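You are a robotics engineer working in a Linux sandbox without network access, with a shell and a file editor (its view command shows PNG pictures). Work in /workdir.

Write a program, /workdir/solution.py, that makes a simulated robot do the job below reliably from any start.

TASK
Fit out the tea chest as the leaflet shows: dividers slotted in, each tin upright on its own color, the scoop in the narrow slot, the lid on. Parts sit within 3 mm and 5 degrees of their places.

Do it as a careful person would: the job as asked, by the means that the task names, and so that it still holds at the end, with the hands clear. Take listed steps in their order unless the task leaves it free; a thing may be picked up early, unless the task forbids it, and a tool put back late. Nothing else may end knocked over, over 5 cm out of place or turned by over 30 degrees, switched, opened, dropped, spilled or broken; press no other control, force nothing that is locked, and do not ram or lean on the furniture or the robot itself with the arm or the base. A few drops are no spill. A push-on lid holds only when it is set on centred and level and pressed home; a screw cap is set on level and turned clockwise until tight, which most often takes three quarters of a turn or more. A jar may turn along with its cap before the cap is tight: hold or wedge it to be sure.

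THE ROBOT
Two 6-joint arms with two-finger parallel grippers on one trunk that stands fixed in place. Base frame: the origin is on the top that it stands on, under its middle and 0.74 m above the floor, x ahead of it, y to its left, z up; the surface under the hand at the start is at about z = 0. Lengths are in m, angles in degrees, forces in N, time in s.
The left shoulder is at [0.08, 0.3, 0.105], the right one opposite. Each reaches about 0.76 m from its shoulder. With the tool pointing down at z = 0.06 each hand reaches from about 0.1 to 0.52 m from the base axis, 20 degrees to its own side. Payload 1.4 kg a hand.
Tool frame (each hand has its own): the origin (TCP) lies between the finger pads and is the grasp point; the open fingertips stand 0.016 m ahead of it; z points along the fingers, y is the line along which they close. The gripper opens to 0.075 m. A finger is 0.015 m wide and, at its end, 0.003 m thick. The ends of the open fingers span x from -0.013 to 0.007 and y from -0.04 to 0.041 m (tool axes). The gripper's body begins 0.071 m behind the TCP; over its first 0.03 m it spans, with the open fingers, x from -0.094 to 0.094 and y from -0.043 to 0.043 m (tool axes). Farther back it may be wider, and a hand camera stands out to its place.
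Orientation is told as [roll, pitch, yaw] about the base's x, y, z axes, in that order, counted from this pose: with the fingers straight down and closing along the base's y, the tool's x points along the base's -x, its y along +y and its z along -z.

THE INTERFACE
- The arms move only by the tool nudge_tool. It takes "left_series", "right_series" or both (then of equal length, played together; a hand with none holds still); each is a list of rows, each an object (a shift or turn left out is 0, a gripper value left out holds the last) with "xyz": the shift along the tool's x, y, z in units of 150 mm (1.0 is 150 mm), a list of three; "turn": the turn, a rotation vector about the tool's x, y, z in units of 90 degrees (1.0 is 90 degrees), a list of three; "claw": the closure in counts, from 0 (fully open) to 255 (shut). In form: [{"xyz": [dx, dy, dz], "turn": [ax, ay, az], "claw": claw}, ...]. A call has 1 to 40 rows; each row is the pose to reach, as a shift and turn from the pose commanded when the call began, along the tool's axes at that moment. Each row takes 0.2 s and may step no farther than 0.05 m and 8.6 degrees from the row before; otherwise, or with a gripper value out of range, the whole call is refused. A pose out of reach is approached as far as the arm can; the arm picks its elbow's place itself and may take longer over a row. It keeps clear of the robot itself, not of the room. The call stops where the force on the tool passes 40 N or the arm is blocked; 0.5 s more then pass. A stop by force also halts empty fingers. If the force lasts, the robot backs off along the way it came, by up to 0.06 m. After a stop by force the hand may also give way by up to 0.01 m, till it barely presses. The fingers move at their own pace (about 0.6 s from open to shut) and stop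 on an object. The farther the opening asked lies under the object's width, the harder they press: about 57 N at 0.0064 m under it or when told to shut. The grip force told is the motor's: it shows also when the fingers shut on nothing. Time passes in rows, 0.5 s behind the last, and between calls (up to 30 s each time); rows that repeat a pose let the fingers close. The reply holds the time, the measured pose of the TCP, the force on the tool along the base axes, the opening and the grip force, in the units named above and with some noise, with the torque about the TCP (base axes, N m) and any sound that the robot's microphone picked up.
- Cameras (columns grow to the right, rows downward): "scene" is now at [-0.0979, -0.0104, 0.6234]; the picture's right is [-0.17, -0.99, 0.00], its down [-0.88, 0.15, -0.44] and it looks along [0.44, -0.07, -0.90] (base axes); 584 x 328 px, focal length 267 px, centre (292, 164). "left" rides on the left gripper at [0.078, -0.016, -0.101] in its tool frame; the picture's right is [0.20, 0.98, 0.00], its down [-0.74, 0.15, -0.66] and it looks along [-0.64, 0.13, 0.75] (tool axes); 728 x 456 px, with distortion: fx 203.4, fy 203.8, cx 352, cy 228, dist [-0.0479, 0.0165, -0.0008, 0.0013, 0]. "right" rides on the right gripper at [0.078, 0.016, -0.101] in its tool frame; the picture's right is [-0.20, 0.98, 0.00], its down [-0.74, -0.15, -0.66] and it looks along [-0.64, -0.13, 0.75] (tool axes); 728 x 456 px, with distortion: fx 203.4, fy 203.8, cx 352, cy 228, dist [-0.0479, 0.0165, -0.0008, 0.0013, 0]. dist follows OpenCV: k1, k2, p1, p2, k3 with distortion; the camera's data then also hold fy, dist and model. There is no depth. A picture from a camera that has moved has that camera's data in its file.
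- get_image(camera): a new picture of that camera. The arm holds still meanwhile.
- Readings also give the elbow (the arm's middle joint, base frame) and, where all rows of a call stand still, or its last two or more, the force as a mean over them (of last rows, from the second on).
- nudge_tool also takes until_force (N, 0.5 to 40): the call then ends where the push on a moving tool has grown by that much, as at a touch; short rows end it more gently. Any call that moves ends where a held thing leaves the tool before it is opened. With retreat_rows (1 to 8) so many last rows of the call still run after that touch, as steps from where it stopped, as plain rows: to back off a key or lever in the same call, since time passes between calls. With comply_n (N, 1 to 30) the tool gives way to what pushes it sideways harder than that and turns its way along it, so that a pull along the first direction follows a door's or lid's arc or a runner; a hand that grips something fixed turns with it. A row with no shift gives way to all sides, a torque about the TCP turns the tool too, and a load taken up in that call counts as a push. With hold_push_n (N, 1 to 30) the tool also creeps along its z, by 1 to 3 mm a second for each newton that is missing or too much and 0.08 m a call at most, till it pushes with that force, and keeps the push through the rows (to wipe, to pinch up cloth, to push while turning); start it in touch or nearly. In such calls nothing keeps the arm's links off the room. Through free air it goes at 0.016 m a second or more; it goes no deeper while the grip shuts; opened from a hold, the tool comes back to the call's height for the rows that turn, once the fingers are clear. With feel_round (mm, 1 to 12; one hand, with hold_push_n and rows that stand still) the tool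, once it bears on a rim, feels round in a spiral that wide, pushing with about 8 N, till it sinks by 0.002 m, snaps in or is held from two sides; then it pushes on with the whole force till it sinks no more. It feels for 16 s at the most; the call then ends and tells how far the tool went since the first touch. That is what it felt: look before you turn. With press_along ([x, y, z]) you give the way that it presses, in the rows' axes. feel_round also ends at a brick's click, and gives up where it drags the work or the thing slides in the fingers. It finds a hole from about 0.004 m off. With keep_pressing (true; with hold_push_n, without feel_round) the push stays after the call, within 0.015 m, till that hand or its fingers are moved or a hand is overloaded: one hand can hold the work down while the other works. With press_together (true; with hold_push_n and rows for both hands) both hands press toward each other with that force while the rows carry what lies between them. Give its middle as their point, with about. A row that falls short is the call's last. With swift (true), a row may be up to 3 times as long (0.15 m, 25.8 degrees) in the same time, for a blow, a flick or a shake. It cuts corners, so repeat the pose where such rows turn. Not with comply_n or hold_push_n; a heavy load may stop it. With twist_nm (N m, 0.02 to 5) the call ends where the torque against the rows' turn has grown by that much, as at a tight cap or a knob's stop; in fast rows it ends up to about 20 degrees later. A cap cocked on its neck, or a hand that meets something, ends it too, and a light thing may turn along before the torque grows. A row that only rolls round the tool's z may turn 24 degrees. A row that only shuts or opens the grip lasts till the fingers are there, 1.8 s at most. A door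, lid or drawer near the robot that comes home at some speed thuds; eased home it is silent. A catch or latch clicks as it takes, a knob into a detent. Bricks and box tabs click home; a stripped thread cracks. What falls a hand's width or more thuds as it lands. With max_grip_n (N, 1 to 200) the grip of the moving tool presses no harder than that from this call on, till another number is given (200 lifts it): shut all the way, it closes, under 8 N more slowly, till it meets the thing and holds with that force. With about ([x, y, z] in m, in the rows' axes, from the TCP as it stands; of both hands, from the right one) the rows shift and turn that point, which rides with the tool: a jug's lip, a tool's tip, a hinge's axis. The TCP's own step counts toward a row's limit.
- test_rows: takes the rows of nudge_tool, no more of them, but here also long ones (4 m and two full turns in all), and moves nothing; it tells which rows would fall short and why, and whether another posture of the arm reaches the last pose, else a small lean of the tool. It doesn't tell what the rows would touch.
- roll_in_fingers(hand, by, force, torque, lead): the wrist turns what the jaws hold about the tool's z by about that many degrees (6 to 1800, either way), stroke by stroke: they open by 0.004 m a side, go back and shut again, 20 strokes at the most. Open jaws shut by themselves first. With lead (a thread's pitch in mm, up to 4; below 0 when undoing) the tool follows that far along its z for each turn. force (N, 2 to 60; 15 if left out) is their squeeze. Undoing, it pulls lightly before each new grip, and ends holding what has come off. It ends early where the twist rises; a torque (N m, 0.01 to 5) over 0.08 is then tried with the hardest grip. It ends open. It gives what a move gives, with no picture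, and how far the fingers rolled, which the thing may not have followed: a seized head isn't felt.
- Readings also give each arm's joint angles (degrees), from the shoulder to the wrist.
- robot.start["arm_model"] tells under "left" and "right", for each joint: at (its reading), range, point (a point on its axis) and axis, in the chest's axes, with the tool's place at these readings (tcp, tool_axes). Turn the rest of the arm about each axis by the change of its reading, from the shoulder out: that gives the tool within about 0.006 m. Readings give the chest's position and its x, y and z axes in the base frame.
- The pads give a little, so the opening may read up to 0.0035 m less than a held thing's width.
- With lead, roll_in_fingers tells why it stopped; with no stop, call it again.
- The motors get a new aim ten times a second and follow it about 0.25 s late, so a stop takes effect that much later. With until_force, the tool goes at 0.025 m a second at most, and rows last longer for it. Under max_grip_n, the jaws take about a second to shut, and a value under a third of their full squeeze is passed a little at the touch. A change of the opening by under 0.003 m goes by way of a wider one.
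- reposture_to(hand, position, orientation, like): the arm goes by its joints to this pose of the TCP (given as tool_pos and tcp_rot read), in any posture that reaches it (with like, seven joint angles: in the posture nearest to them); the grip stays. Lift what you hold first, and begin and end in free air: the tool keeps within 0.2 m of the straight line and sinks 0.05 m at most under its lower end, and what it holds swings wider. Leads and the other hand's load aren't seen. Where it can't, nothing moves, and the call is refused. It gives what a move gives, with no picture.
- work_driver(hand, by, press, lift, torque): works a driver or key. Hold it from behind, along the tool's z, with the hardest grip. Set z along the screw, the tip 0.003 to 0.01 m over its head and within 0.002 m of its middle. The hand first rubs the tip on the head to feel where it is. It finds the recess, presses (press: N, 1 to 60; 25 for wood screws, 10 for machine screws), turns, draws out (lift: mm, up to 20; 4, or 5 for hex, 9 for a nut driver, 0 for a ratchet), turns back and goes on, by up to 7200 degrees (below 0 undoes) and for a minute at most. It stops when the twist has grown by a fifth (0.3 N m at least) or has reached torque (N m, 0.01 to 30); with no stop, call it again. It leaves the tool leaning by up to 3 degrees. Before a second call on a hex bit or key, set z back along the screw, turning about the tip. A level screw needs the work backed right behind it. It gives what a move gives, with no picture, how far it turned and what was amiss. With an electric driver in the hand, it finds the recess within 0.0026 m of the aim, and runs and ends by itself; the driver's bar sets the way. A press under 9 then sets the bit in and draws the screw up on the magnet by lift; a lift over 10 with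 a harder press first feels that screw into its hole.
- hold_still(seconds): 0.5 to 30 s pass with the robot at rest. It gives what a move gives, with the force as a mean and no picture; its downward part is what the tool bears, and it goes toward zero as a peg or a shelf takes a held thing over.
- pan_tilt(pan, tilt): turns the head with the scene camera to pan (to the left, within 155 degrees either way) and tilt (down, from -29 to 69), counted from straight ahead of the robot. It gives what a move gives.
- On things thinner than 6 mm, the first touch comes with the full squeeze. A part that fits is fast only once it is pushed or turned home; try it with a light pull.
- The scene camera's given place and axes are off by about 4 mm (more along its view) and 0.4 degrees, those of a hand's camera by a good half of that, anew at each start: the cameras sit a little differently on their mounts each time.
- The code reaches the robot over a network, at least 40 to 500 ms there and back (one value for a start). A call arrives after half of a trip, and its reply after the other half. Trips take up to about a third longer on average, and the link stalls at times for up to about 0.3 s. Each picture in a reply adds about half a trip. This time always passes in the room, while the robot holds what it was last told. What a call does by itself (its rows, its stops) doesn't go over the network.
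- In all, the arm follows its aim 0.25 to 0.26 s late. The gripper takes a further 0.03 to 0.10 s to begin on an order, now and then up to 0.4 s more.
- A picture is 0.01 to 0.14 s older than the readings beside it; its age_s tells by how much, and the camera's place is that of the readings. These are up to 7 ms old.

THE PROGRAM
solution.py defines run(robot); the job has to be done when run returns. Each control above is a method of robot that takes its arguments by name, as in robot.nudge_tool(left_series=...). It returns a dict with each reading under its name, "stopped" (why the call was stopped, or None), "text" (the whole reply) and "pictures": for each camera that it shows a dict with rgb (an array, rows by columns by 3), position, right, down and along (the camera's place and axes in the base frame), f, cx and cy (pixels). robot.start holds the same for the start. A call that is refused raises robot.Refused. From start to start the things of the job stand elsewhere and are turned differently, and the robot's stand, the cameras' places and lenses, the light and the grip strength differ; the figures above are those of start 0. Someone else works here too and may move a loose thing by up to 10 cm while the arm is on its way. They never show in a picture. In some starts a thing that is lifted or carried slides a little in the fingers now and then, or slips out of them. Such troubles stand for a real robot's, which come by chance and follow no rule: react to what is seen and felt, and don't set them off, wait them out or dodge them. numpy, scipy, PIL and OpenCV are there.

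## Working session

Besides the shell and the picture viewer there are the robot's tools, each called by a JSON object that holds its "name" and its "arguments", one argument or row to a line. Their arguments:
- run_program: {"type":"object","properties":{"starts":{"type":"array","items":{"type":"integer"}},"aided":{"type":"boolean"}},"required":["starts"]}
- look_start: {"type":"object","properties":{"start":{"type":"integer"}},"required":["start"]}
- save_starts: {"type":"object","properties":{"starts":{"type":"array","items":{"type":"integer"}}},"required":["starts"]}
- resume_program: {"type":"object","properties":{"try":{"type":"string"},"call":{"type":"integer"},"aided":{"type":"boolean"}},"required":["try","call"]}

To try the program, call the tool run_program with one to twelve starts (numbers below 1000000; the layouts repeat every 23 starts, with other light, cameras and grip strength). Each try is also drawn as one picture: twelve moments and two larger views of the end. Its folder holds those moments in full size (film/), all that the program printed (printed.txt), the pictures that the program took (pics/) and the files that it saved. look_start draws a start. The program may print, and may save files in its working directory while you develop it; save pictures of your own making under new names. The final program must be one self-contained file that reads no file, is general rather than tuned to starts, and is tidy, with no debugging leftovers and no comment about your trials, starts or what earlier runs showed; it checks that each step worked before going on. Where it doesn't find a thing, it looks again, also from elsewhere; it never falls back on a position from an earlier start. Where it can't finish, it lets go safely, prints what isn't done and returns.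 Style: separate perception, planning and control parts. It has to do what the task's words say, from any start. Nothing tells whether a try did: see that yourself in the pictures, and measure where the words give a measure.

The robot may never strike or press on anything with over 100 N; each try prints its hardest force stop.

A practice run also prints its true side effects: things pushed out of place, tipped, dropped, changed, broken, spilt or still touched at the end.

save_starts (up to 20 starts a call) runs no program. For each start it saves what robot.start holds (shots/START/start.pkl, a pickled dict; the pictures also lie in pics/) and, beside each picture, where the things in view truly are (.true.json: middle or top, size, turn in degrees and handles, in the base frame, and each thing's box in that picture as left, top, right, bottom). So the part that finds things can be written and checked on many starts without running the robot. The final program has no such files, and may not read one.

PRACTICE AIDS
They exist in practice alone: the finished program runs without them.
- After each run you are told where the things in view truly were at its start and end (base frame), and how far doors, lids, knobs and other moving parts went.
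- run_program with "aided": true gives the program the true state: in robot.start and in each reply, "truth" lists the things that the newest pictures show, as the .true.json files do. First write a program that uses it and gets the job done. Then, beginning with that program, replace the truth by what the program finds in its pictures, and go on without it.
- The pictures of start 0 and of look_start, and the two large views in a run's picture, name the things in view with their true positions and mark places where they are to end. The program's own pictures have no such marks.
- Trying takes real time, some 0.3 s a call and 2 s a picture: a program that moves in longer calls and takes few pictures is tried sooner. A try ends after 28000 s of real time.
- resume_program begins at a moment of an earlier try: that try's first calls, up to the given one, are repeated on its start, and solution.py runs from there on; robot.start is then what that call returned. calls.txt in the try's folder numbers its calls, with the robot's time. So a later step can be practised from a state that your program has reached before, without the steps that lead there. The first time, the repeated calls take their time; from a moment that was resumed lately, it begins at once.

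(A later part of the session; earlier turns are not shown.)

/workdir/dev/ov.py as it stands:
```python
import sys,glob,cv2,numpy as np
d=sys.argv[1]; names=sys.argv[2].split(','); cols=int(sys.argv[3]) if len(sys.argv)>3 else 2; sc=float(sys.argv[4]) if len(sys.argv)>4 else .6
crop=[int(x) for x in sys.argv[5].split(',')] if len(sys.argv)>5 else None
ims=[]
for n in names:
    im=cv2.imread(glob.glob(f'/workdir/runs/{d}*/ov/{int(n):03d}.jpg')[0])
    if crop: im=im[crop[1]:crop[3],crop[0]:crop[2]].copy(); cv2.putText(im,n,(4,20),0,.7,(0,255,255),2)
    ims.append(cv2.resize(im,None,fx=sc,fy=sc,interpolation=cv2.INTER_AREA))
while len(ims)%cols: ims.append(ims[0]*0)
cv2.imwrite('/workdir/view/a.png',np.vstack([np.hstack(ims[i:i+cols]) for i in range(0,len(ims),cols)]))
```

{"name": "run_program", "arguments": {
  "starts": [46,59,55,51]
}}

```text
start 46: the program ran to its end; ended at 235 s after 74 calls; force stops 0; side effects: tc chest on the floor; picture: runs/021_start46/film.png
truly, at the start (base frame, m): tea chest middle [0.235, -0.176, 0.023], turned 91.0 degrees; long divider middle [0.226, -0.417, 0.027], turned -87.0 degrees; short divider middle [0.19, -0.419, 0.027], turned -87.0 degrees; short divider middle [0.154, -0.421, 0.027], turned -87.0 degrees; red tea tin middle [0.317, -0.002, 0.03], turned -50.0 degrees; green tea tin middle [0.071, 0.092, 0.03], turned -37.0 degrees; blue tea tin middle [0.302, 0.17, 0.03], turned -17.0 degrees; yellow tea tin middle [0.427, 0.166, 0.03], turned 22.0 degrees; purple tea tin middle [0.067, -0.091, 0.03], turned 161.0 degrees; black tea tin middle [0.403, -0.082, 0.03], turned 121.0 degrees; tea scoop middle [0.215, 0.107, 0.009], turned 108.0 degrees; tea chest lid middle [0.37, -0.385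, 0.032], turned -90.0 degrees; large tier middle [0.37, 0.37, 0.017], turned -90.0 degrees; small tier middle [0.205, 0.36, 0.017], turned -90.0 degrees; leaflet middle [0.569, -0.13, 0.133], turned -90.0 degrees; medium tier middle [0.39, 0.535, 0.017], turned -90.0 degrees
truly, at the end (base frame, m): tea chest middle [-0.361, -0.619, -0.717], turned -98.0 degrees; long divider middle [0.267, -0.178, 0.019], turned 29.0 degrees; short divider middle [0.191, -0.419, 0.027], turned -88.0 degrees; short divider middle [0.155, -0.421, 0.027], turned -88.0 degrees; red tea tin middle [0.317, -0.002, 0.03], turned -50.0 degrees; green tea tin middle [0.071, 0.092, 0.03], turned -37.0 degrees; blue tea tin middle [0.302, 0.17, 0.03], turned -17.0 degrees; yellow tea tin middle [0.427, 0.166, 0.03], turned 22.0 degrees; purple tea tin middle [0.067, -0.091, 0.03], turned 161.0 degrees; black tea tin middle [0.403, -0.082, 0.03], turned 121.0 degrees; tea scoop middle [0.215, 0.107, 0.009], turned 108.0 degrees; tea chest lid middle [0.37, -0.385, 0.032], turned -90.0 degrees

start 59: the program ran to its end; ended at 791 s after 379 calls; force stops 0; side effects: none; picture: runs/021_start59/film.png
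truly, at the start (base frame, m): tea chest middle [0.331, -0.219, 0.023], turned -95.0 degrees; long divider middle [0.278, -0.426, 0.027], turned -89.0 degrees; short divider middle [0.242, -0.426, 0.027], turned -89.0 degrees; short divider middle [0.206, -0.427, 0.027], turned -89.0 degrees; red tea tin middle [0.371, -0.014, 0.03], turned 167.0 degrees; green tea tin middle [0.373, 0.178, 0.03], turned 133.0 degrees; blue tea tin middle [0.097, 0.025, 0.03], turned -179.0 degrees; yellow tea tin middle [0.217, -0.023, 0.03], turned -65.0 degrees; purple tea tin middle [0.427, 0.072, 0.03], turned 156.0 degrees; black tea tin middle [0.654, 0.106, 0.03], turned -47.0 degrees; tea scoop middle [0.108, -0.158, 0.009], turned -18.0 degrees; tea chest lid middle [0.414, -0.45, 0.032], turned -88.0 degrees; large tier middle [0.42, 0.32, 0.017], turned -90.0 degrees; divider rest middle [0.242, -0.426, 0.01], turned -89.0 degrees; small tier middle [0.255, 0.31, 0.017], turned -90.0 degrees; crown middle [0.275, 0.415, 0.011], turned -90.0 degrees
truly, at the end (base frame, m): tea chest middle [0.331, -0.219, 0.023], turned -95.0 degrees; long divider middle [0.353, -0.221, 0.027], turned 85.0 degrees; short divider middle [0.356, -0.193, 0.027], turned -5.0 degrees; short divider middle [0.351, -0.25, 0.027], turned -5.0 degrees; red tea tin middle [0.385, -0.168, 0.038], turned 146.0 degrees; green tea tin middle [0.38, -0.223, 0.038], turned 23.0 degrees; blue tea tin middle [0.376, -0.279, 0.038], turned 40.0 degrees; yellow tea tin middle [0.329, -0.161, 0.038], turned -100.0 degrees; purple tea tin middle [0.325, -0.218, 0.038], turned 63.0 degrees; black tea tin middle [0.321, -0.274, 0.038], turned -80.0 degrees; tea scoop middle [0.227, -0.024, 0.009], turned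 -120.0 degrees; tea chest lid middle [0.414, -0.45, 0.032], turned -88.0 degrees

start 55: the program ran to its end; ended at 1362 s after 584 calls; force stops 0; side effects: none; picture: runs/021_start55/film.png
truly, at the start (base frame, m): tea chest middle [0.254, 0.184, 0.023], turned 11.0 degrees; long divider middle [0.303, -0.063, 0.027], turned -118.0 degrees; short divider middle [0.271, -0.046, 0.027], turned -118.0 degrees; short divider middle [0.24, -0.028, 0.027], turned -118.0 degrees; red tea tin middle [0.185, 0.375, 0.03], turned -148.0 degrees; green tea tin middle [0.378, 0.426, 0.03], turned 89.0 degrees; blue tea tin middle [0.451, 0.54, 0.03], turned -3.0 degrees; yellow tea tin middle [0.271, 0.398, 0.03], turned -16.0 degrees; purple tea tin middle [0.221, 0.562, 0.03], turned 143.0 degrees; black tea tin middle [0.629, 0.542, 0.03], turned -104.0 degrees; tea scoop middle [0.103, 0.463, 0.009], turned -19.0 degrees; tea chest lid middle [0.463, -0.097, 0.032], turned -4.0 degrees; candelabra arm middle [0.349, -0.416, 0.051], turned 0.0 degrees; candelabra arm middle [0.349, -0.463, 0.051], turned 0.0 degrees; small tier middle [0.255, 0.71, 0.017], turned -90.0 degrees; candelabra arm middle [0.349, -0.51, 0.051], turned 0.0 degrees
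truly, at the end (base frame, m): tea chest middle [0.264, 0.184, 0.023], turned 10.0 degrees; long divider middle [0.26, 0.205, 0.027], turned 10.0 degrees; short divider middle [0.232, 0.2, 0.027], turned -80.0 degrees; short divider middle [0.288, 0.21, 0.027], turned -80.0 degrees; red tea tin middle [0.199, 0.224, 0.038], turned -122.0 degrees; green tea tin middle [0.255, 0.234, 0.038], turned 8.0 degrees; blue tea tin middle [0.311, 0.241, 0.038], turned -68.0 degrees; yellow tea tin middle [0.271, 0.398, 0.03], turned -16.0 degrees; purple tea tin middle [0.221, 0.562, 0.03], turned 143.0 degrees; black tea tin middle [0.161, -0.098, 0.03], turned -178.0 degrees; tea scoop middle [0.103, 0.463, 0.009], turned -19.0 degrees; tea chest lid middle [0.463, -0.097, 0.032], turned -4.0 degrees; divider rest middle [0.275, -0.048, 0.01], turned -119.0 degrees; arm holder middle [0.34, -0.51, 0.03], turned -90.0 degrees

start 51: the program ran to its end; ended at 435 s after 221 calls; force stops 0; side effects: none; picture: runs/021_start51/film.png
truly, at the start (base frame, m): tea chest middle [0.275, 0.008, 0.023], turned 172.0 degrees; long divider middle [0.246, -0.233, 0.027], turned -98.0 degrees; short divider middle [0.21, -0.228, 0.027], turned -98.0 degrees; short divider middle [0.175, -0.223, 0.027], turned -98.0 degrees; red tea tin middle [0.404, 0.284, 0.03], turned 77.0 degrees; green tea tin middle [0.496, 0.354, 0.03], turned 1.0 degrees; blue tea tin middle [0.437, -0.026, 0.03], turned 153.0 degrees; yellow tea tin middle [0.527, 0.282, 0.03], turned -6.0 degrees; purple tea tin middle [0.356, 0.181, 0.03], turned -25.0 degrees; black tea tin middle [0.158, 0.183, 0.03], turned 100.0 degrees; tea scoop middle [0.25, 0.207, 0.009], turned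 -71.0 degrees; tea chest lid middle [0.406, -0.251, 0.032], turned -89.0 degrees; divider rest middle [0.21, -0.228, 0.01], turned -98.0 degrees; large tier middle [0.42, 0.52, 0.017], turned -90.0 degrees; small tier middle [0.255, 0.51, 0.017], turned -90.0 degrees; candelabra arm middle [0.349, -0.616, 0.051], turned 0.0 degrees
truly, at the end (base frame, m): tea chest middle [0.275, 0.008, 0.023], turned 172.0 degrees; long divider middle [0.272, -0.013, 0.027], turned 172.0 degrees; short divider middle [0.3, -0.017, 0.027], turned -98.0 degrees; short divider middle [0.244, -0.01, 0.027], turned -98.0 degrees; red tea tin middle [0.324, -0.047, 0.038], turned 24.0 degrees; green tea tin middle [0.268, -0.041, 0.038], turned -37.0 degrees; blue tea tin middle [0.209, -0.034, 0.038], turned 159.0 degrees; yellow tea tin middle [0.527, 0.282, 0.03], turned -6.0 degrees; purple tea tin middle [0.278, 0.017, 0.038], turned 33.0 degrees; black tea tin middle [0.219, 0.023, 0.038], turned 18.0 degrees; tea scoop middle [0.25, 0.207, 0.009], turned -71.0 degrees; tea chest lid middle [0.406, -0.251, 0.032], turned -89.0 degrees; divider rest middle [0.215, -0.229, 0.01], turned -99.0 degrees; leaflet middle [0.619, 0.02, 0.133], turned -90.0 degrees
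```

```bash
cd /workdir; grep -Ev "^    \[.*(r0 sup 0\.[789]|held same)" runs/021_start46/trace.txt | cut -c1-190 | head -60
```

```text
  find 006 {'che': 1.16, 'lid': 1.13, 'div': 1.12, 'blu': 0.96, 'gre': 0.91, 'red': 0.99, 'bla': 1.05, 'pur': 0.9, 'yel': 1.02, 'sco': 0.88}
  find 013 {}
== long divider
  plan long divider -1  0.12
    [017] divider rest r0 sup 0.25 n 129 d [ 1.1 -0.5 -2.9] [ 1.2 -1.9  0.9]
    [017] divider rest r0.04 sup 0.73 n 397 d [-0.1  7.6  2.1] [-0.3  2.   0.6]
    [017] long divider within sup 0.71 n 115 [-0.03 -0.08  0.01] [-0.   0.  -0.1]
    [019] long divider within sup 0.68 n 204 [ 0.01 -0.02  0.02] [-0.  0. -0.]
    [022] long divider within sup 0.77 n 86 [-0.04 -0.08  0.02] [ 0.1  0.  -0.2]
  width 0.0041 held vs plan [-0.6 -0.2 -0.1] [-0.2  0.   0.1] [-43.  -4. 127.  57.  -0.  44.]
  plan long divider -1  0.06
  seat [ 49.  -6. 129.  57.   0. -43.]
    [025] chest r0 sup 0.28 n 401 d [-1.9 -2.7 -4.7] [ 0.6  2.1 -1.3]
    [025] chest r0.04 sup 0.86 n 894 d [-7.  -2.9 -2. ] [ 1.  -0.8 -1.7]
   line [-1.13  0.91 -0.84] [ 0.24  0.27 -0.05]
   line [-0.53  0.67 -0.08] [ 0.18 -0.24  0.01]
   sink 32 [-0.28  0.26  2.4 ] [-0.51  0.35 -0.14]
  !! 34 stopped in row 9 (right hand): the force on the tool changed by as much as was asked; the commanded pose now lies on the row's line, as far along as the tool got
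   touch: stopped in row 9 (right hand): the force on the tool changed by as much as was asked; the commanded pose now lies on the row's line, as far along as the tool got
    [035] held SLID 0.10 / 0.82 n 87 tries 13 d [-0.4  0.  -1.2] [ 0.  7. -0.]
   sink 4 [-1.89  0.09 16.13] [-0.71  6.46 -0.33]
    [037] chest r0 sup 0.14 n 115 d [-0.5 -0.   1.1] [-1.3  1.2  1.4]
    [037] chest r0.04 sup 0.28 n 288 d [10.5  9.2  1.5] [2.2 0.4 0. ]
    [037] chest r0.13 sup 0.28 n 288 d [10.5  9.2  1.5] [2.2 0.4 0. ]
  SETBACK the chest isn't where it was
  find 043 {'che': np.float64(0.43)}
  !! 48 heard: thud, thud
  find 050 {'che': np.float64(0.44)}
  find 052 {'che': np.float64(0.46)}
  find 054 {'che': np.float64(0.46)}
  find 056 {'che': np.float64(0.46)}
  find 058 {'che': np.float64(0.46)}
  find 060 {'che': np.float64(0.49)}
  find 062 {'che': np.float64(0.49)}
  find 064 {'che': np.float64(0.49)}
  plan long divider -1  inf
  SETBACK no arm can bring the long divider to its place
  plan long divider -1  inf
  SETBACK no arm can bring the long divider to its place
  plan long divider -1  inf
  SETBACK no arm can bring the long divider to its place
  plan long divider -1  inf
  SETBACK no arm can bring the long divider to its place
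  plan long divider -1  inf
  SETBACK no arm can bring the long divider to its place
  plan long divider -1  inf
  SETBACK no arm can bring the long divider to its place
  plan long divider -1  inf
  SETBACK no arm can bring the long divider to its place
  plan long divider -1  inf
  SETBACK no arm can bring the long divider to its place
  plan long divider -1  inf
  SETBACK no arm can bring the long divider to its place
  plan long divider -1  inf
  SETBACK no arm can bring the long divider to its place
  plan long divider -1  inf
  SETBACK no arm can bring the long divider to its place
  plan long divider -1  inf
  SETBACK no arm can bring the long divider to its place
  plan long divider -1  inf
```

View /workdir/runs/021_start46/film.png

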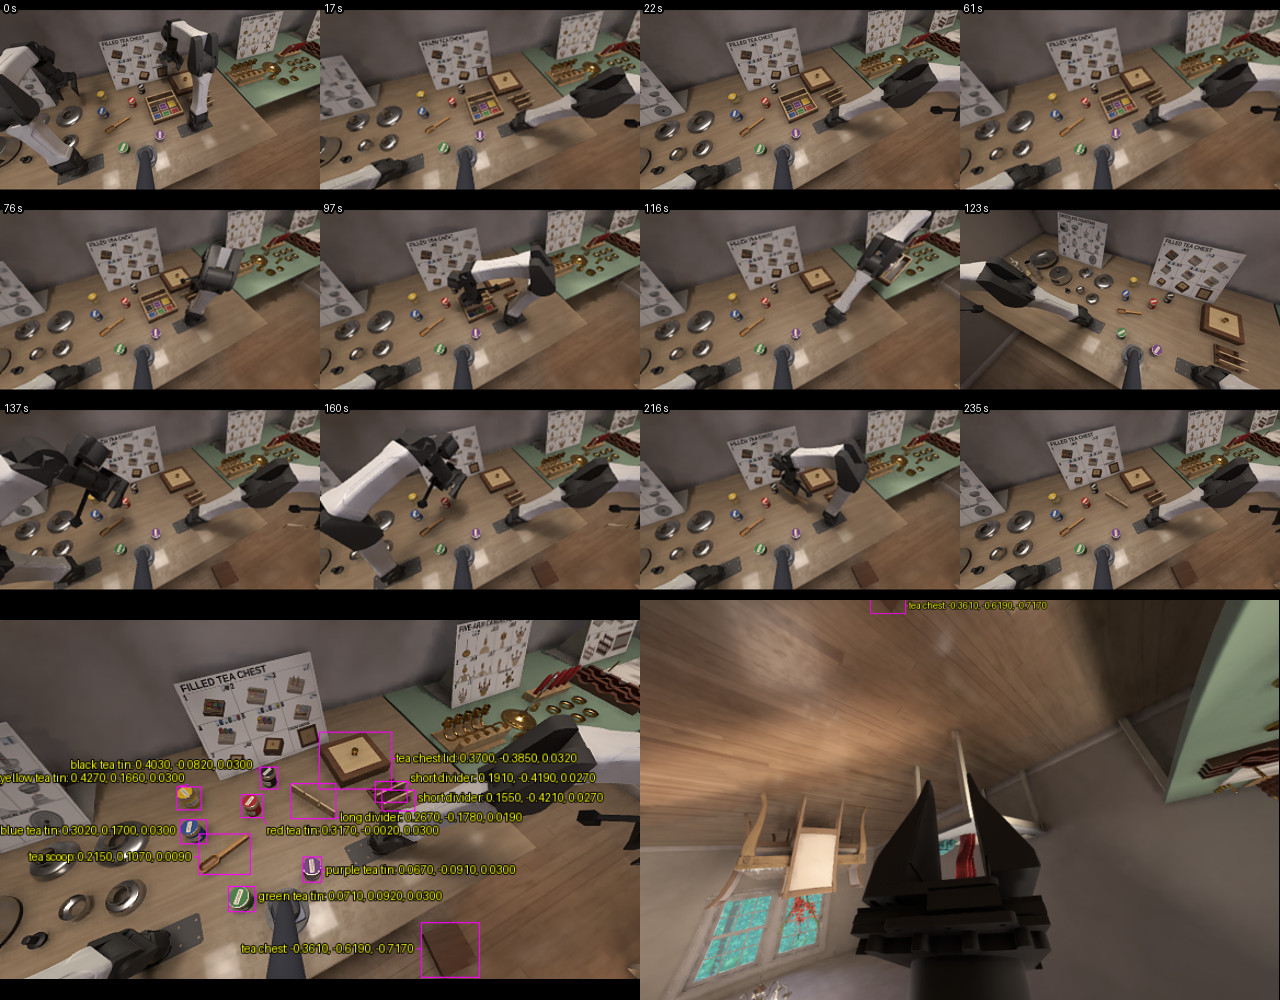

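```bash
cd /workdir; grep -h "real time" runs/021*/trace.txt; sed -n 14,34p runs/021_start46/trace.txt | cut -c1-120; grep -h "sink 32" runs/02[01]_start{1,5,9,59,55,51}/trace.txt 2>/dev/null | head -0; for s in 59 55 51; do echo "=== $s"; grep -E "^==|SETBACK|PLACED|Stopped|Error|plan|!!|find|While" runs/021_start$s/trace.txt | cut -c1-150 | awk '!(prev==$0){print} {prev=$0}' | head -75; done
```

```text
real time 236
real time 419
real time 1635
real time 754
  seat [ 49.  -6. 129.  57.   0. -43.]
    [025] held same 0.72 / 0.78 n 88 tries 2 d [ 0.1 -0.   0.8] [ 0. -0. -0.]
    [025] chest r0 sup 0.28 n 401 d [-1.9 -2.7 -4.7] [ 0.6  2.1 -1.3]
    [025] chest r0.04 sup 0.86 n 894 d [-7.  -2.9 -2. ] [ 1.  -0.8 -1.7]
    [027] held same 0.79 / 0.79 n 88 tries 2 d [ 0.   0.  -0.2] [ 0.  -0.5  0. ]
    [027] chest r0 sup 0.89 n 879 d [ 0.1  0.6 -0.4] [ 0.5 -0.2  0. ]
    [029] held same 0.77 / 0.84 n 91 tries 2 d [ 0.1 -0.   0.9] [ 0. -0. -0.]
    [029] chest r0 sup 0.90 n 857 d [ 0.2  0.3 -0.3] [ 0.2 -0.1  0. ]
   line [-1.13  0.91 -0.84] [ 0.24  0.27 -0.05]
    [031] held same 0.78 / 0.80 n 89 tries 2 d [ 0.3 -0.   0.5] [ 0.  -0.1  0. ]
    [031] chest r0 sup 0.92 n 871 d [ 0.1 -0.1 -0.2] [ 0.1 -0.1 -0. ]
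   line [-0.53  0.67 -0.08] [ 0.18 -0.24  0.01]
    [033] held same 0.82 / 0.80 n 88 tries 2 d [ 0.  -0.   0.4] [0. 1. 0.]
    [033] chest r0 sup 0.92 n 849 d [-0.7 -0.  -0.4] [ 0.3 -0.1 -0.2]
   sink 32 [-0.28  0.26  2.4 ] [-0.51  0.35 -0.14]
  !! 34 stopped in row 9 (right hand): the force on the tool changed by as much as was asked; the commanded pose now lie
   touch: stopped in row 9 (right hand): the force on the tool changed by as much as was asked; the commanded pose now l
    [035] held SLID 0.10 / 0.82 n 87 tries 13 d [-0.4  0.  -1.2] [ 0.  7. -0.]
    [035] chest r0 sup 0.92 n 802 d [-0.6 -0.1 -0.2] [ 0.2  0.  -0.1]
   sink 4 [-1.89  0.09 16.13] [-0.71  6.46 -0.33]
    [037] held same 0.81 / 0.83 n 89 tries 2 d [ 0.2 -0.   1.6] [0.  0.9 0. ]
=== 59
  find 006 {'che': 1.01, 'lid': 1.17, 'div': 1.11, 'blu': 0.65, 'gre': 0.97, 'red': 0.99, 'bla': 0.71, 'pur': 0.95, 'yel': 0.93, 'sco': 1.03}
  find 013 {'bla': 0.71}
  find 015 {'bla': 0.72}
  find 017 {'bla': 0.77}
  find 019 {'bla': 0.77}
  find 023 {'bla': 0.77}
  find 025 {'bla': 0.77}
  find 027 {'bla': 0.77}
  find 029 {'bla': 0.77}
  find 033 {'bla': 0.77}
  find 035 {}
== long divider
  plan long divider -1  0.19
  width 0.0042 held vs plan [-1.1 -0.1  0.3] [0.3 0.5 0.4] [-37.   6. 117.  57.   0.  53.]
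  plan long divider -1  0.12
  PLACED [-0.38 -0.07 -0.04] [-0.03  0.   -0.04]
== first short divider
  plan first short divider -1  0.08
  width 0.0042 held vs plan [-0.4 -0.1 -0.3] [-0.2 -0.   0.2] [-46.   3. 120.  57.  -0.  44.]
  plan first short divider -1  0.02
  PLACED [-0.1   0.08  0.01] [ 0.2   0.   -0.17]
== second short divider
  plan second short divider -1  0.06
  width 0.0042 held vs plan [-0.2 -0.1  0.9] [-0.1 -0.1  0.2] [-52.  -1. 124.  57.   0.  39.]
  plan second short divider -1  0.0
  PLACED [-0.39 -0.38  0.04] [-0.16 -0.   -0.35]
== blue tin
  plan blue tin -1  1.7
  plan blue tin -1  0.84
  width 0.0455 held vs plan [-1.2 -0.6 -0.4] [-1.5 -0.5 -0.2] [81. 23. 92. 65.  0.  6.]
  plan blue tin -1  1.29
  PLACED [-0.27 -1.92  0.  ] [-0.01 -0.    0.03]
== green tin
  plan green tin -1  3.23
  width 0.0454 held vs plan [ 1.  -0.2 -1. ] [-0.3  0.2  0.4] [56. 48. 56. 40. -2. -3.]
  plan green tin -1  1.42
  PLACED [-1.09  0.58 -0.03] [0.   0.01 0.04]
== red tin
  plan red tin -1  1.38
  width 0.0455 held vs plan [-0.5 -0.4 -1.4] [-0.3  0.9 -0.1] [42. 41. 63. 70. -0. -3.]
  plan red tin -1  1.85
  PLACED [ 0.97  1.15 -0.23] [ 0.12 -0.09 -0.03]
== black tin
  plan black tin 1 relay 8.98
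  width 0.0454 held vs plan [1.2 0.5 0.1] [ 1.2  0.1 -0.3] [-15.  50.  59.  24.  12.  12.]
  plan black tin 1  5.47
  PLACED [-0.1  -1.09 -0.22] [ 0.02  0.01 -0.04]
== purple tin
  plan purple tin -1  2.76
  width 0.0454 held vs plan [-2.  -0.2 -2.1] [0.3 0.2 0.6] [45. 41. 67. 42.  1.  1.]
  plan purple tin -1  2.0
  PLACED [ 0.3   0.45 -0.12] [ 0.18 -0.02 -0.01]
== yellow tin
  plan yellow tin -1  1.06
  width 0.0454 held vs plan [ 0.2 -0.4 -0.6] [-0.4  0.7  0.1] [59. 22. 93. 65.  0. -1.]
  plan yellow tin -1  1.0
  PLACED [ 0.89  0.2  -0.16] [ 0.01  0.15 -0.28]
== scoop
  plan scoop -1  2.4
  width 0.0133 held vs plan [ 0.1  0.1 -6.3] [ 1.2 -2.8  0.1] [ 85. -22. 147.  55.   0. -76.]
  plan scoop -1 relay 4.92
  plan scoop -1  2.33
  width 0.013 held vs plan [ 4.3  0.1 -5.2] [ 1.2 -2.3 -0.1] [54. 30. 91. 59.  0. 55.]
  plan scoop -1 relay 4.92
  plan scoop -1  2.33
  width 0.013 held vs plan [ 1.5  0.3 -4.2] [ 1.2 -2.5  0.2] [55. 30. 91. 59.  0. 55.]
  plan scoop -1 relay 4.92
  plan scoop -1  2.33
  width 0.0129 held vs plan [ 4.6  0.1 -3.3] [ 0.6 -2.8  0.4] [54. 30. 91. 59. -0. 55.]
  plan scoop -1 relay 4.92
  plan scoop -1  2.33
  width 0.013 held vs plan [ 1.3  0.2 -2.9] [ 1.5 -1.3  0.2] [55. 30. 91. 59.  0. 55.]
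  plan scoop -1 relay 4.92
  plan scoop -1  2.33
  width 0.013 held vs plan [ 0.3 -0.4 -0.2] [ 0.  -0.5  0.3] [55. 30. 92. 59. -0. 55.]
=== 55
  find 006 {'che': 1.12, 'lid': 1.1, 'div': 0.89, 'blu': 0.98, 'gre': 0.97, 'red': 1.02, 'bla': 0.62, 'pur': 0.96, 'yel': 1.02, 'sco': 0.88}
  find 013 {'bla': 0.62, 'sco': 0.88}
  find 015 {'bla': 0.72, 'sco': 0.88}
  find 017 {'bla': 0.76, 'sco': 0.88}
  find 019 {'bla': 0.76}
  find 023 {'bla': 0.76}
  find 025 {'bla': 0.76}
  find 027 {'bla': 0.76}
  find 029 {'bla': 0.76}
  find 033 {'bla': 0.76}
  find 035 {'bla': 0.76}
  find 037 {}
== long divider
  plan long divider 1  0.51
  width 0.004 held vs plan [-0.3  0.1 -1.4] [ 0.1  0.6 -0. ] [-57.  39.  69.  67.  11.  67.]
  plan long divider 1  0.05
  !! 90 stopped in row 8 (left hand): the force on the tool changed by as much as was asked; the commanded pose now lies on the row's line, as far alo
  SETBACK the long divider doesn't go in
  plan long divider 1  0.04
  !! 110 stopped in row 8 (left hand): the force on the tool changed by as much as was asked; the commanded pose now lies on the row's line, as far al
  !! 124 stopped in row 8 (left hand): the force on the tool changed by as much as was asked; the commanded pose now lies on the row's line, as far al
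  SETBACK the long divider doesn't go in
  plan long divider 1  0.03
  SETBACK the long divider doesn't go in
  plan long divider 1  0.03
  !! 225 stopped in row 8 (left hand): the force on the tool changed by as much as was asked; the commanded pose now lies on the row's line, as far al
  !! 239 stopped in row 7 (left hand): the force on the tool changed by as much as was asked; the commanded pose now lies on the row's line, as far al
  SETBACK the long divider doesn't go in
  !! 259 left hand out of reach, approached as far as the arm can: row 4 (row 4: joint 4 at its end (1 is at the shoulder); short by 0.008 m and 0.0 d
  SETBACK the left arm was stopped: out of reach
  !! 260 left hand out of reach, approached as far as the arm can: row 2 (row 2: joint 4 at its end (1 is at the shoulder); short by 0.008 m and 0.0 d
  SETBACK the left arm was stopped: out of reach
  !! 261 left hand out of reach, approached as far as the arm can: row 2 (row 2: joint 4 at its end (1 is at the shoulder); short by 0.007 m and 0.0 d
  SETBACK the left arm was stopped: out of reach
  !! 262 left hand out of reach, approached as far as the arm can: row 2 (row 2: joint 4 at its end (1 is at the shoulder); short by 0.007 m and 0.0 d
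  SETBACK the left arm was stopped: out of reach
  !! 263 left hand out of reach, approached as far as the arm can: row 2 (row 2: joint 4 at its end (1 is at the shoulder); short by 0.006 m and 0.0 d
  SETBACK the left arm was stopped: out of reach
  !! 264 left hand out of reach, approached as far as the arm can: row 2 (row 2: joint 4 at its end (1 is at the shoulder); short by 0.005 m and 0.0 d
  SETBACK the left arm was stopped: out of reach
  !! 265 left hand out of reach, approached as far as the arm can: row 1 (row 1: joint 4 at its end (1 is at the shoulder); short by 0.003 m and 0.0 d
  SETBACK the left arm was stopped: out of reach
  !! 266 left hand out of reach, approached as far as the arm can: row 1 (row 1: joint 4 at its end (1 is at the shoulder); short by 0.003 m and 0.0 d
  SETBACK the left arm was stopped: out of reach
  !! 267 left hand out of reach, approached as far as the arm can: row 2 (row 2: joint 4 at its end (1 is at the shoulder); short by 0.005 m and 0.0 d
  SETBACK the left arm was stopped: out of reach
  !! 268 left hand out of reach, approached as far as the arm can: row 2 (row 2: joint 4 at its end (1 is at the shoulder); short by 0.004 m and 0.0 d
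  SETBACK the left arm was stopped: out of reach
  plan long divider 1  2.12
  PLACED [-0.82 -0.38 -0.  ] [-0.4  -0.   -0.03]
== first short divider
  plan first short divider 1  0.25
  width 0.004 held vs plan [-0.9  0.1 -3.2] [-0.1 -0.8  0. ] [-64.  40.  69.  69.   5.  54.]
  plan first short divider 1  0.05
  PLACED [0.14 0.08 0.02] [ 0.18  0.   -0.1 ]
== second short divider
  plan second short divider 1  0.24
  width 0.004 held vs plan [-0.2  0.1 -3.2] [ 0.7 -1.   0.1] [-67.  33.  80.  64.   5.  51.]
  plan second short divider 1  0.07
  PLACED [0.03 0.14 0.01] [0.14 0.   0.05]
== blue tin
  plan blue tin 1  1.6
  width 0.0455 held vs plan [ 1.6 -0.   3.2] [-1.3  0.5 -0. ] [31. 43. 60. 65.  0.  1.]
  plan blue tin 1  0.12
  PLACED [ 1.68 -0.71 -0.22] [-0.14  0.2  -0.  ]
== green tin
  plan green tin 1  0.83
  width 0.0452 held vs plan [-0.2  0.4  0.2] [ 0.5 -0.1 -0.2] [ 25.  25.  90.  66.  -0. -35.]
  plan green tin 1  0.82
  PLACED [ 0.24  0.93 -0.07] [ 0.01  0.06 -0.01]
== red tin
  plan red tin 1  0.86
  width 0.0455 held vs plan [ 0.7  0.3 -0.2] [-0.6  1.6  0.9] [ 19. -19. 135.  63.   0.  35.]
  plan red tin 1  0.95
  PLACED [ 1.37  0.13 -0.08] [ 0.03  0.05 -0.04]
=== 51
  find 006 {'che': 1.13, 'lid': 1.15, 'div': 1.1, 'blu': 0.99, 'gre': 1.01, 'red': 1.03, 'bla': 1.0, 'pur': 0.95, 'yel': 1.03, 'sco': 0.93}
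== long divider
  plan long divider -1  0.17
  SETBACK the divider rest isn't where it was
  find 019 {'div': np.float64(0.89)}
  plan long divider -1  0.17
  width 0.0042 held vs plan [ 0.1 -0.3 -0.9] [-0.3 -0.2  0.1] [ 31.  -8. 131.  58.   0. -56.]
  plan long divider -1  0.09
  PLACED [ 0.2  -0.19 -0.02] [-0.2  -0.   -0.22]
== first short divider
  plan first short divider -1  0.19
  width 0.0042 held vs plan [-0.3 -0.3 -1.7] [-0.4 -0.   0. ] [ 38. -15. 136.  56.  -4. -43.]
  plan first short divider -1  0.03
  PLACED [0.29 0.19 0.01] [ 0.11  0.   -0.27]
== second short divider
  plan second short divider -1  0.3
  width 0.0042 held vs plan [-0.1 -0.4  0.1] [-0.4  0.5  0.1] [ 50. -16. 136.  59.  -0. -31.]
  plan second short divider -1  0.01
  PLACED [0.18 0.25 0.  ] [ 0.17 -0.   -0.15]
== blue tin
  plan blue tin -1  1.57
  width 0.0454 held vs plan [ 1.  -0.5  1.8] [ 0.3 -0.2 -0.4] [37. 37. 70. 55.  2.  7.]
  plan blue tin -1  0.36
  PLACED [ 1.74  0.73 -0.2 ] [ 0.15 -0.11 -0.01]
== green tin
  plan green tin 1  1.42
  width 0.0454 held vs plan [-1.7  0.5  0.3] [ 0.4  0.9 -0.5] [ 8. 40. 64. 63.  2.  8.]
  plan green tin 1  1.34
  PLACED [-0.23  0.14 -0.12] [-0.02  0.1   0.  ]
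== red tin
  plan red tin 1  1.41
  width 0.0454 held vs plan [0.7 0.4 0.4] [ 0.1  0.3 -0.3] [-1. 19. 97. 52. -0. -1.]
  plan red tin 1  0.98
  PLACED [ 0.13  1.53 -0.27] [ 0.15  0.09 -0.01]
== black tin
  plan black tin 1  0.87
  width 0.0452 held vs plan [ 0.6  0.4 -0.5] [-0.   0.5  0.2] [-35. -15. 133.  62.  -0. -35.]
  plan black tin 1  1.07
  PLACED [ 0.45  0.53 -0.1 ] [ 0.04 -0.    0.11]
== purple tin
  plan purple tin 1  1.05
  width 0.0454 held vs plan [-0.6  0.2  2.9] [-0.9  0.2 -0.7] [-10.  23.  92.  65.   0.   3.]
  plan purple tin 1  0.34
  PLACED [-2.23 -1.13  0.06] [ 0.01  0.05 -0.01]
  plan purple tin -1  1.92
ValueError: need at least one array to concatenate
```

```bash
cd /workdir; tail -32 runs/021_start51/trace.txt | cut -c1-150; grep -n -A14 "== long" runs/021_start51/trace.txt | cut -c1-130; echo ==== 55; grep -A200 "== black tin" runs/021_start55/trace.txt | grep -Ev "held same|r0 sup 0.[789]"| cut -c1-150 | head -40;  grep -A75 "== long" runs/021_start55/trace.txt | cut -c1-130
```

```text
    try: (main or lib.run)(spy)
         ~~~~~~~~~~~~~~~~~^^^^^
  File "/workdir/src/5_job.py", line 259, in run
    Job(robot).run()
    ~~~~~~~~~~~~~~^^
  File "/workdir/src/5_job.py", line 251, in run
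    self.fit_in(to_do[0])
    ~~~~~~~~~~~^^^^^^^^^^
  File "/workdir/src/5_job.py", line 221, in fit_in
    if self.advance(part):
       ~~~~~~~~~~~~^^^^^^
  File "/workdir/src/5_job.py", line 196, in advance
    self.pick(arm, part, leg.start)
    ~~~~~~~~~^^^^^^^^^^^^^^^^^^^^^^
  File "/workdir/src/5_job.py", line 105, in pick
    self.eyes.check_neighbours(view, self.workplace.holder(part))
    ~~~~~~~~~~~~~~~~~~~~~~~~~~^^^^^^^^^^^^^^^^^^^^^^^^^^^^^^^^^^^
  File "/workdir/src/2b_eyes.py", line 155, in check_neighbours
    score, frame = self.sightings(view, other, around(other.pose, 0.12))[0]
                   ~~~~~~~~~~~~~~^^^^^^^^^^^^^^^^^^^^^^^^^^^^^^^^^^^^^^^
  File "/workdir/src/2b_eyes.py", line 121, in sightings
    return scan(view, thing.pattern, area, step, thing.yaws, count, blocked, taken)
                      ^^^^^^^^^^^^^
  File "/workdir/src/1b_things.py", line 69, in pattern
    return rest_pattern([(part.half_length, seat[1, 3]) for part, seat in self.contents.items()])
  File "/workdir/src/1_parts.py", line 209, in rest_pattern
    tops = np.vstack([grid(np.arange(0.004 - half, half, 0.009), [y], [top]) for half, y in rows])
    return _nx.concatenate(arrs, 0, dtype=dtype, casting=casting)
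           ~~~~~~~~~~~~~~~^^^^^^^^^^^^^^^^^^^^^^^^^^^^^^^^^^^^^^^
ValueError: need at least one array to concatenate
real time 419
2:== long divider
3-  plan long divider -1  0.17
4-    [013] divider rest r0 sup 0.14 n 103 d [-0.2  1.7 -2.2] [-0.5  1.9 -1.8]
5-    [013] divider rest r0.04 sup 0.44 n 398 d [26.5  9.3 -0.7] [  -2.8    0.6 -174.6]
6-    [013] divider rest r0.13 sup 0.44 n 398 d [26.5  9.3 -0.7] [  -2.8    0.6 -174.6]
7-  SETBACK the divider rest isn't where it was
8-  find 019 {'div': np.float64(0.89)}
9-  plan long divider -1  0.17
10-    [026] divider rest r0 sup 0.15 n 107 d [-0.5  2.2 -2.5] [ 0.4  1.6 -1.8]
11-    [026] divider rest r0.04 sup 0.80 n 518 d [-2.1  6.5 -0. ] [0.4 1.8 5.4]
12-    [026] long divider within sup 0.58 n 151 [-0.09  0.03  0.01] [ 0.1 -0.  -0. ]
13-    [028] divider rest r0 sup 0.74 n 486 d [0.4 0.5 0.2] [ 0.2 -0.1 -0.1]
14-    [028] long divider within sup 0.59 n 163 [-0.11  0.07  0.02] [ 0.1 -0.  -0. ]
15-    [031] divider rest r0 sup 0.75 n 415 d [ 0.1 -0.4  0.5] [-0.  -0.1  0.1]
16-    [031] long divider within sup 0.70 n 81 [-0.05  0.14  0.02] [-0.3 -0.  -0.3]
==== 55
== black tin
  plan black tin 1  7.11
  path merit -0.0105 0.16 30
    [416] black tin r0 sup 0.04 n 5 d [ 0.3 -1.8 -0.3] [-1.  -1.5  0.1]
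    [416] black tin r0.04 sup 0.78 n 97 d [19.8  0.4  3.2] [ 0.6 -0.5 -0.4]
  width 0.0455 held vs plan [-0.9  0.2 -2. ] [-0.6  0.4  0.1] [27. 51. 57. 28. 20. 20.]
  plan black tin 1  4.03
  seat [ -5.  -6. 130.  40.  47.  69.]
    [425] chest r0 sup 0.63 n 300 d [ 0.3  0.7 -0.9] [ 0.3  0.2 -0.1]
    [427] chest r0 sup 0.61 n 218 d [ 0.3  0.2 -0.3] [ 0.1 -0.   0.1]
    [429] chest r0 sup 0.66 n 186 d [0.2 0.8 0.1] [-0.1 -0.2  0.1]
   line [-0.1  -0.92 -0.83] [0.29 0.38 0.03]
    [431] held SLID 0.36 / 0.53 n 46 tries 13 d [-4.6  0.   6.9] [-0.  -1.9  0. ]
    [431] chest r0 sup 0.66 n 162 d [-0.1 -0.9  0. ] [-0.   0.  -0.1]
   sink 32 [ 2.95 -9.16 -0.77] [-1.75 -0.66  0.19]
    [433] chest r0 sup 0.52 n 85 d [-0.2  0.7 -0.2] [0.1 0.1 0.1]
    [433] chest r0.04 sup 0.52 n 85 d [-0.2  0.7 -0.2] [0.1 0.1 0.1]
    [433] chest r0.13 sup 0.52 n 85 d [-0.2  0.7 -0.2] [0.1 0.1 0.1]
   sink 4 [ 1.63 -5.98  4.  ] [-1.68 -0.6  -0.37]
    [435] chest r0 sup 0.63 n 227 d [ 0.6 -0.3  0. ] [ 0.  -0.  -0.2]
    [437] chest r0 sup 0.67 n 207 d [-0.3 -0.1  0.3] [-0.  -0.   0.1]
   line [ 0.11 -0.72 -0.64] [-0.17  0.14  0.05]
    [439] chest r0 sup 0.64 n 177 d [-1.4 -0.4 -0.7] [ 0.1  0.1 -0.4]
   sink 32 [ 0.76 -2.81  4.49] [-1.13 -0.44  0.06]
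    [441] held SLID 0.36 / 0.71 n 60 tries 13 d [ 2.7 -0.  -4.6] [ 0.   5.7 -0. ]
    [441] chest r0 sup 0.65 n 209 d [1.  0.1 0.3] [-0.  -0.1  0.1]
    [443] chest r0 sup 0.63 n 144 d [0.4 0.8 0.1] [-0.  -0.1  0.2]
   line [ 0.56  0.01 -0.25] [ 0.37  0.   -0.33]
    [445] chest r0 sup 0.61 n 123 d [ 0.  -0.2  0.4] [0.  0.  0.1]
   sink 32 [ 0.61  0.36 -0.18] [ 0.02 -0.1  -0.2 ]
    [447] chest r0 sup 0.50 n 75 d [-0.4 -0.6  0.2] [-0.4 -0.2  0.2]
    [447] chest r0.04 sup 0.52 n 79 d [-0.4 -0.6  0.2] [-0.4 -0.2  0.2]
    [447] chest r0.13 sup 0.49 n 77 d [ -43.2 -100.9    3.3] [ 4.6  2.6 80.2]
   sink 4 [1.62 0.25 0.04] [ 0.42 -0.24 -0.43]
    [449] chest r0 sup 0.47 n 71 d [0.1 0.4 0.4] [-0.2 -0.1 -0.3]
    [449] chest r0.04 sup 0.50 n 68 d [-1.2 -0.7 -0.1] [ 1.1  0.7 -1.1]
    [449] chest r0.13 sup 0.52 n 79 d [ -44.7 -106.     3.1] [ 3.5  3.4 80.4]
  SETBACK the chest isn't where it was
  path merit -0.0021 0.16 30
  find 454 {'che': np.float64(0.69)}
== long divider
  plan long divider 1  0.51
    [039] divider rest r0 sup 0.13 n 77 d [ 2.3  1.2 -1.5] [-3.1 -0.6 -0.7]
    [039] divider rest r0.04 sup 0.59 n 427 d [5.9 8.4 2. ] [ 1.5  0.5 -7.1]
    [039] divider rest r0.13 sup 0.59 n 427 d [5.9 8.4 2. ] [ 1.5  0.5 -7.1]
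    [039] long divider within sup 0.58 n 148 [-0.39  0.45  0.03] [ 0.7 -0.  -0. ]
    [041] divider rest r0 sup 0.61 n 410 d [-0.2  1.6  0.6] [0.5 0.1 0.1]
    [041] long divider within sup 0.56 n 147 [-0.17  0.02  0.01] [ 0.2  0.  -0.1]
    [044] divider rest r0 sup 0.51 n 278 d [-0.4  0.6  0.5] [ 1.3  0.4 -0.3]
    [044] divider rest r0.04 sup 0.50 n 276 d [-0.4  0.6  0.5] [ 1.3  0.4 -0.3]
    [044] divider rest r0.13 sup 0.50 n 276 d [-0.4  0.6  0.5] [ 1.3  0.4 -0.3]
    [044] long divider within sup 0.86 n 82 [-0.03 -0.75 -0.  ] [-1.1  0.  -0. ]
  width 0.004 held vs plan [-0.3  0.1 -1.4] [ 0.1  0.6 -0. ] [-57.  39.  69.  67.  11.  67.]
  plan long divider 1  0.05
  seat [-25. -12. 133.  49.  -8. -36.]
    [047] held same 0.83 / 0.88 n 84 tries 2 d [ 0.3 -0.   0.5] [ 0.   1.1 -0. ]
    [047] chest r0 sup 0.10 n 104 d [-2.   0.8 -2.7] [ 0.2 -1.2 -3.6]
    [047] chest r0.04 sup 0.87 n 772 d [-16.    4.7  -3.5] [ 1.8  1.6 -6.9]
    [049] held same 0.85 / 0.93 n 89 tries 2 d [ 0.5 -0.   0.9] [ 0.   1.5 -0. ]
    [049] chest r0 sup 0.81 n 763 d [-0.5 -0.3 -0.2] [ 0.   0.1 -0. ]
    [051] held same 0.87 / 0.91 n 87 tries 2 d [ 0.5 -0.   0.9] [ 0.   1.5 -0. ]
    [051] chest r0 sup 0.80 n 723 d [0.1 0.3 0. ] [ 0.1 -0.1  0.1]
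   line [-0.14 -0.1  -0.82] [ 0.15  0.22 -0.03]
    [053] held SLID 0.23 / 0.84 n 84 tries 13 d [ 0.5 -0.  -0. ] [ 0.   5.5 -0. ]
    [053] chest r0 sup 0.79 n 705 d [-1.2 -0.8  0.1] [ 0.   0.1 -0.3]
   sink 32 [-2.51  0.49  1.12] [-0.05  5.68 -0.25]
    [055] held same 0.83 / 0.84 n 84 tries 2 d [-0.1 -0.   0. ] [ 0.  -0.2 -0. ]
    [055] chest r0 sup 0.80 n 754 d [ 1.8 -0.2  0.3] [-0.1 -0.1  0.2]
    [057] held same 0.82 / 0.82 n 82 tries 2 d [-0.1 -0.   0.1] [ 0.  -0.1 -0. ]
    [057] chest r0 sup 0.80 n 692 d [-0.5  0.4  0.5] [0.  0.1 0.1]
   line [ 0.64 -0.92 -0.59] [-0.27  0.12 -0.24]
    [059] held same 0.78 / 0.78 n 77 tries 2 d [-0.  -0.   0.2] [ 0. -0. -0.]
    [059] chest r0 sup 0.85 n 699 d [ 0.1 -0.   0.6] [-0.  0.  0.]
   line [-0.44  0.66  0.59] [0.14 0.15 0.05]
    [061] held same 0.78 / 0.79 n 78 tries 2 d [-0.  -0.   0.1] [ 0.  -0.1 -0. ]
    [061] chest r0 sup 0.81 n 691 d [-0.3 -0.1  0.1] [ 0.   0.1 -0.1]
   line [-0.38  0.69 -0.17] [0.11 0.11 0.16]
    [063] held same 0.80 / 0.82 n 82 tries 2 d [-0.  -0.   0.1] [ 0.  -0.1 -0. ]
    [063] chest r0 sup 0.83 n 700 d [0.2 0.2 0.1] [-0.  -0.   0.1]
   line [-0.05  0.32 -0.29] [-0.16 -0.   -0.14]
    [065] held SLID 0.44 / 0.88 n 82 tries 13 d [-0.1 -0.  -0.3] [-0.  2. -0.]
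    [065] chest r0 sup 0.83 n 699 d [-1.4  0.2 -1.7] [ 0.3  0.5 -0.1]
   sink 32 [-1.19  0.22  6.37] [-0.49  1.65 -0.56]
    [067] held same 0.88 / 0.86 n 83 tries 2 d [-0.1 -0.   0.1] [-0.  -0.2 -0. ]
    [067] chest r0 sup 0.80 n 709 d [ 0.9 -0.8  1.1] [-0.2 -0.2 -0.1]
    [069] held same 0.83 / 0.81 n 77 tries 2 d [ 0.  -0.   0.1] [ 0.  0. -0.]
    [069] chest r0 sup 0.83 n 696 d [0.2 0.6 0.7] [-0.  -0.   0.2]
   line [-0.27 -0.45 -0.7 ] [-0.11  0.03 -0.22]
    [071] held same 0.81 / 0.80 n 76 tries 2 d [ 0.1 -0.   0.2] [ 0.   0.2 -0. ]
    [071] chest r0 sup 0.85 n 699 d [ 0.1 -0.3  0.3] [-0.1 -0.  -0. ]
   line [ 0.03 -0.12  0.16] [-0.05  0.16  0.09]
    [073] held SLID 0.41 / 0.75 n 72 tries 13 d [ 1.  -0.  -0.3] [ 0. -2. -0.]
    [073] chest r0 sup 0.87 n 709 d [-1.2 -0.  -0.1] [ 0.1  0.2 -0.2]
   sink 32 [ 0.35 -0.07  1.94] [-0.12 -2.15  0.05]
    [075] held same 0.68 / 0.70 n 67 tries 2 d [ 0.  -0.  -0.1] [-0.   0.1 -0. ]
    [075] chest r0 sup 0.84 n 699 d [ 0.7 -0.6  0.2] [-0.1 -0.1 -0.1]
    [077] held same 0.79 / 0.71 n 73 tries 2 d [-0.1 -0.  -0.8] [ 0.  -0.2 -0. ]
    [077] chest r0 sup 0.83 n 698 d [0.5 0.7 0.2] [ 0.1 -0.1  0.2]
   line [-0.65 -0.29 -0.3 ] [ 0.05 -0.16 -0.35]
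    [079] held same 0.82 / 0.75 n 77 tries 2 d [-0.1 -0.  -0.8] [ 0.  -0.1 -0. ]
    [079] chest r0 sup 0.80 n 694 d [-0.1  0.1  0.1] [-0.  0.  0.]
   line [-0.41 -0.33 -0.03] [0.04 0.07 0.01]
    [081] held SLID 0.51 / 0.82 n 79 tries 13 d [-1.1  0.   0.7] [ 0.  -1.9 -0. ]
    [081] chest r0 sup 0.86 n 717 d [-0.2  0.2 -0.4] [0.1 0.1 0.1]
   sink 32 [ 2.53 -0.13  1.57] [ 0.05 -1.83 -0.01]
    [083] held same 0.81 / 0.81 n 81 tries 2 d [0.1 0.  0.1] [-0.   0.3 -0. ]
    [083] chest r0 sup 0.81 n 699 d [ 0.7 -0.6  0.1] [-0.1  0.  -0. ]
    [085] held same 0.82 / 0.82 n 82 tries 2 d [ 0.1 -0.  -0.1] [ 0.   0.3 -0. ]
    [085] chest r0 sup 0.81 n 704 d [-0.7  0.4 -0.2] [ 0.  0. -0.]
   line [ 1.3  -0.05  0.19] [-0.16 -0.21 -0.  ]
    [087] held same 0.80 / 0.82 n 82 tries 2 d [ 0.1 -0.  -0.1] [ 0.   0.3 -0. ]
    [087] chest r0 sup 0.83 n 719 d [0.1 0.1 0. ] [-0.  0. -0.]
   line [-0.41 -0.29 -0.68] [-0.01 -0.05  0.15]
    [089] held same 0.80 / 0.89 n 84 tries 2 d [0.  0.  0.1] [ 0.  -1.2 -0. ]
    [089] chest r0 sup 0.82 n 721 d [-0.2  0.1 -0.3] [ 0.  0. -0.]
   sink 32 [-0.36 -0.19  2.23] [-0.08  0.03  0.15]
```

```bash
cd /workdir; python dev/ov.py 021_start55 44,51,53,89 2 0.8 260,250,1260,912
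```

```text
(no output)
```

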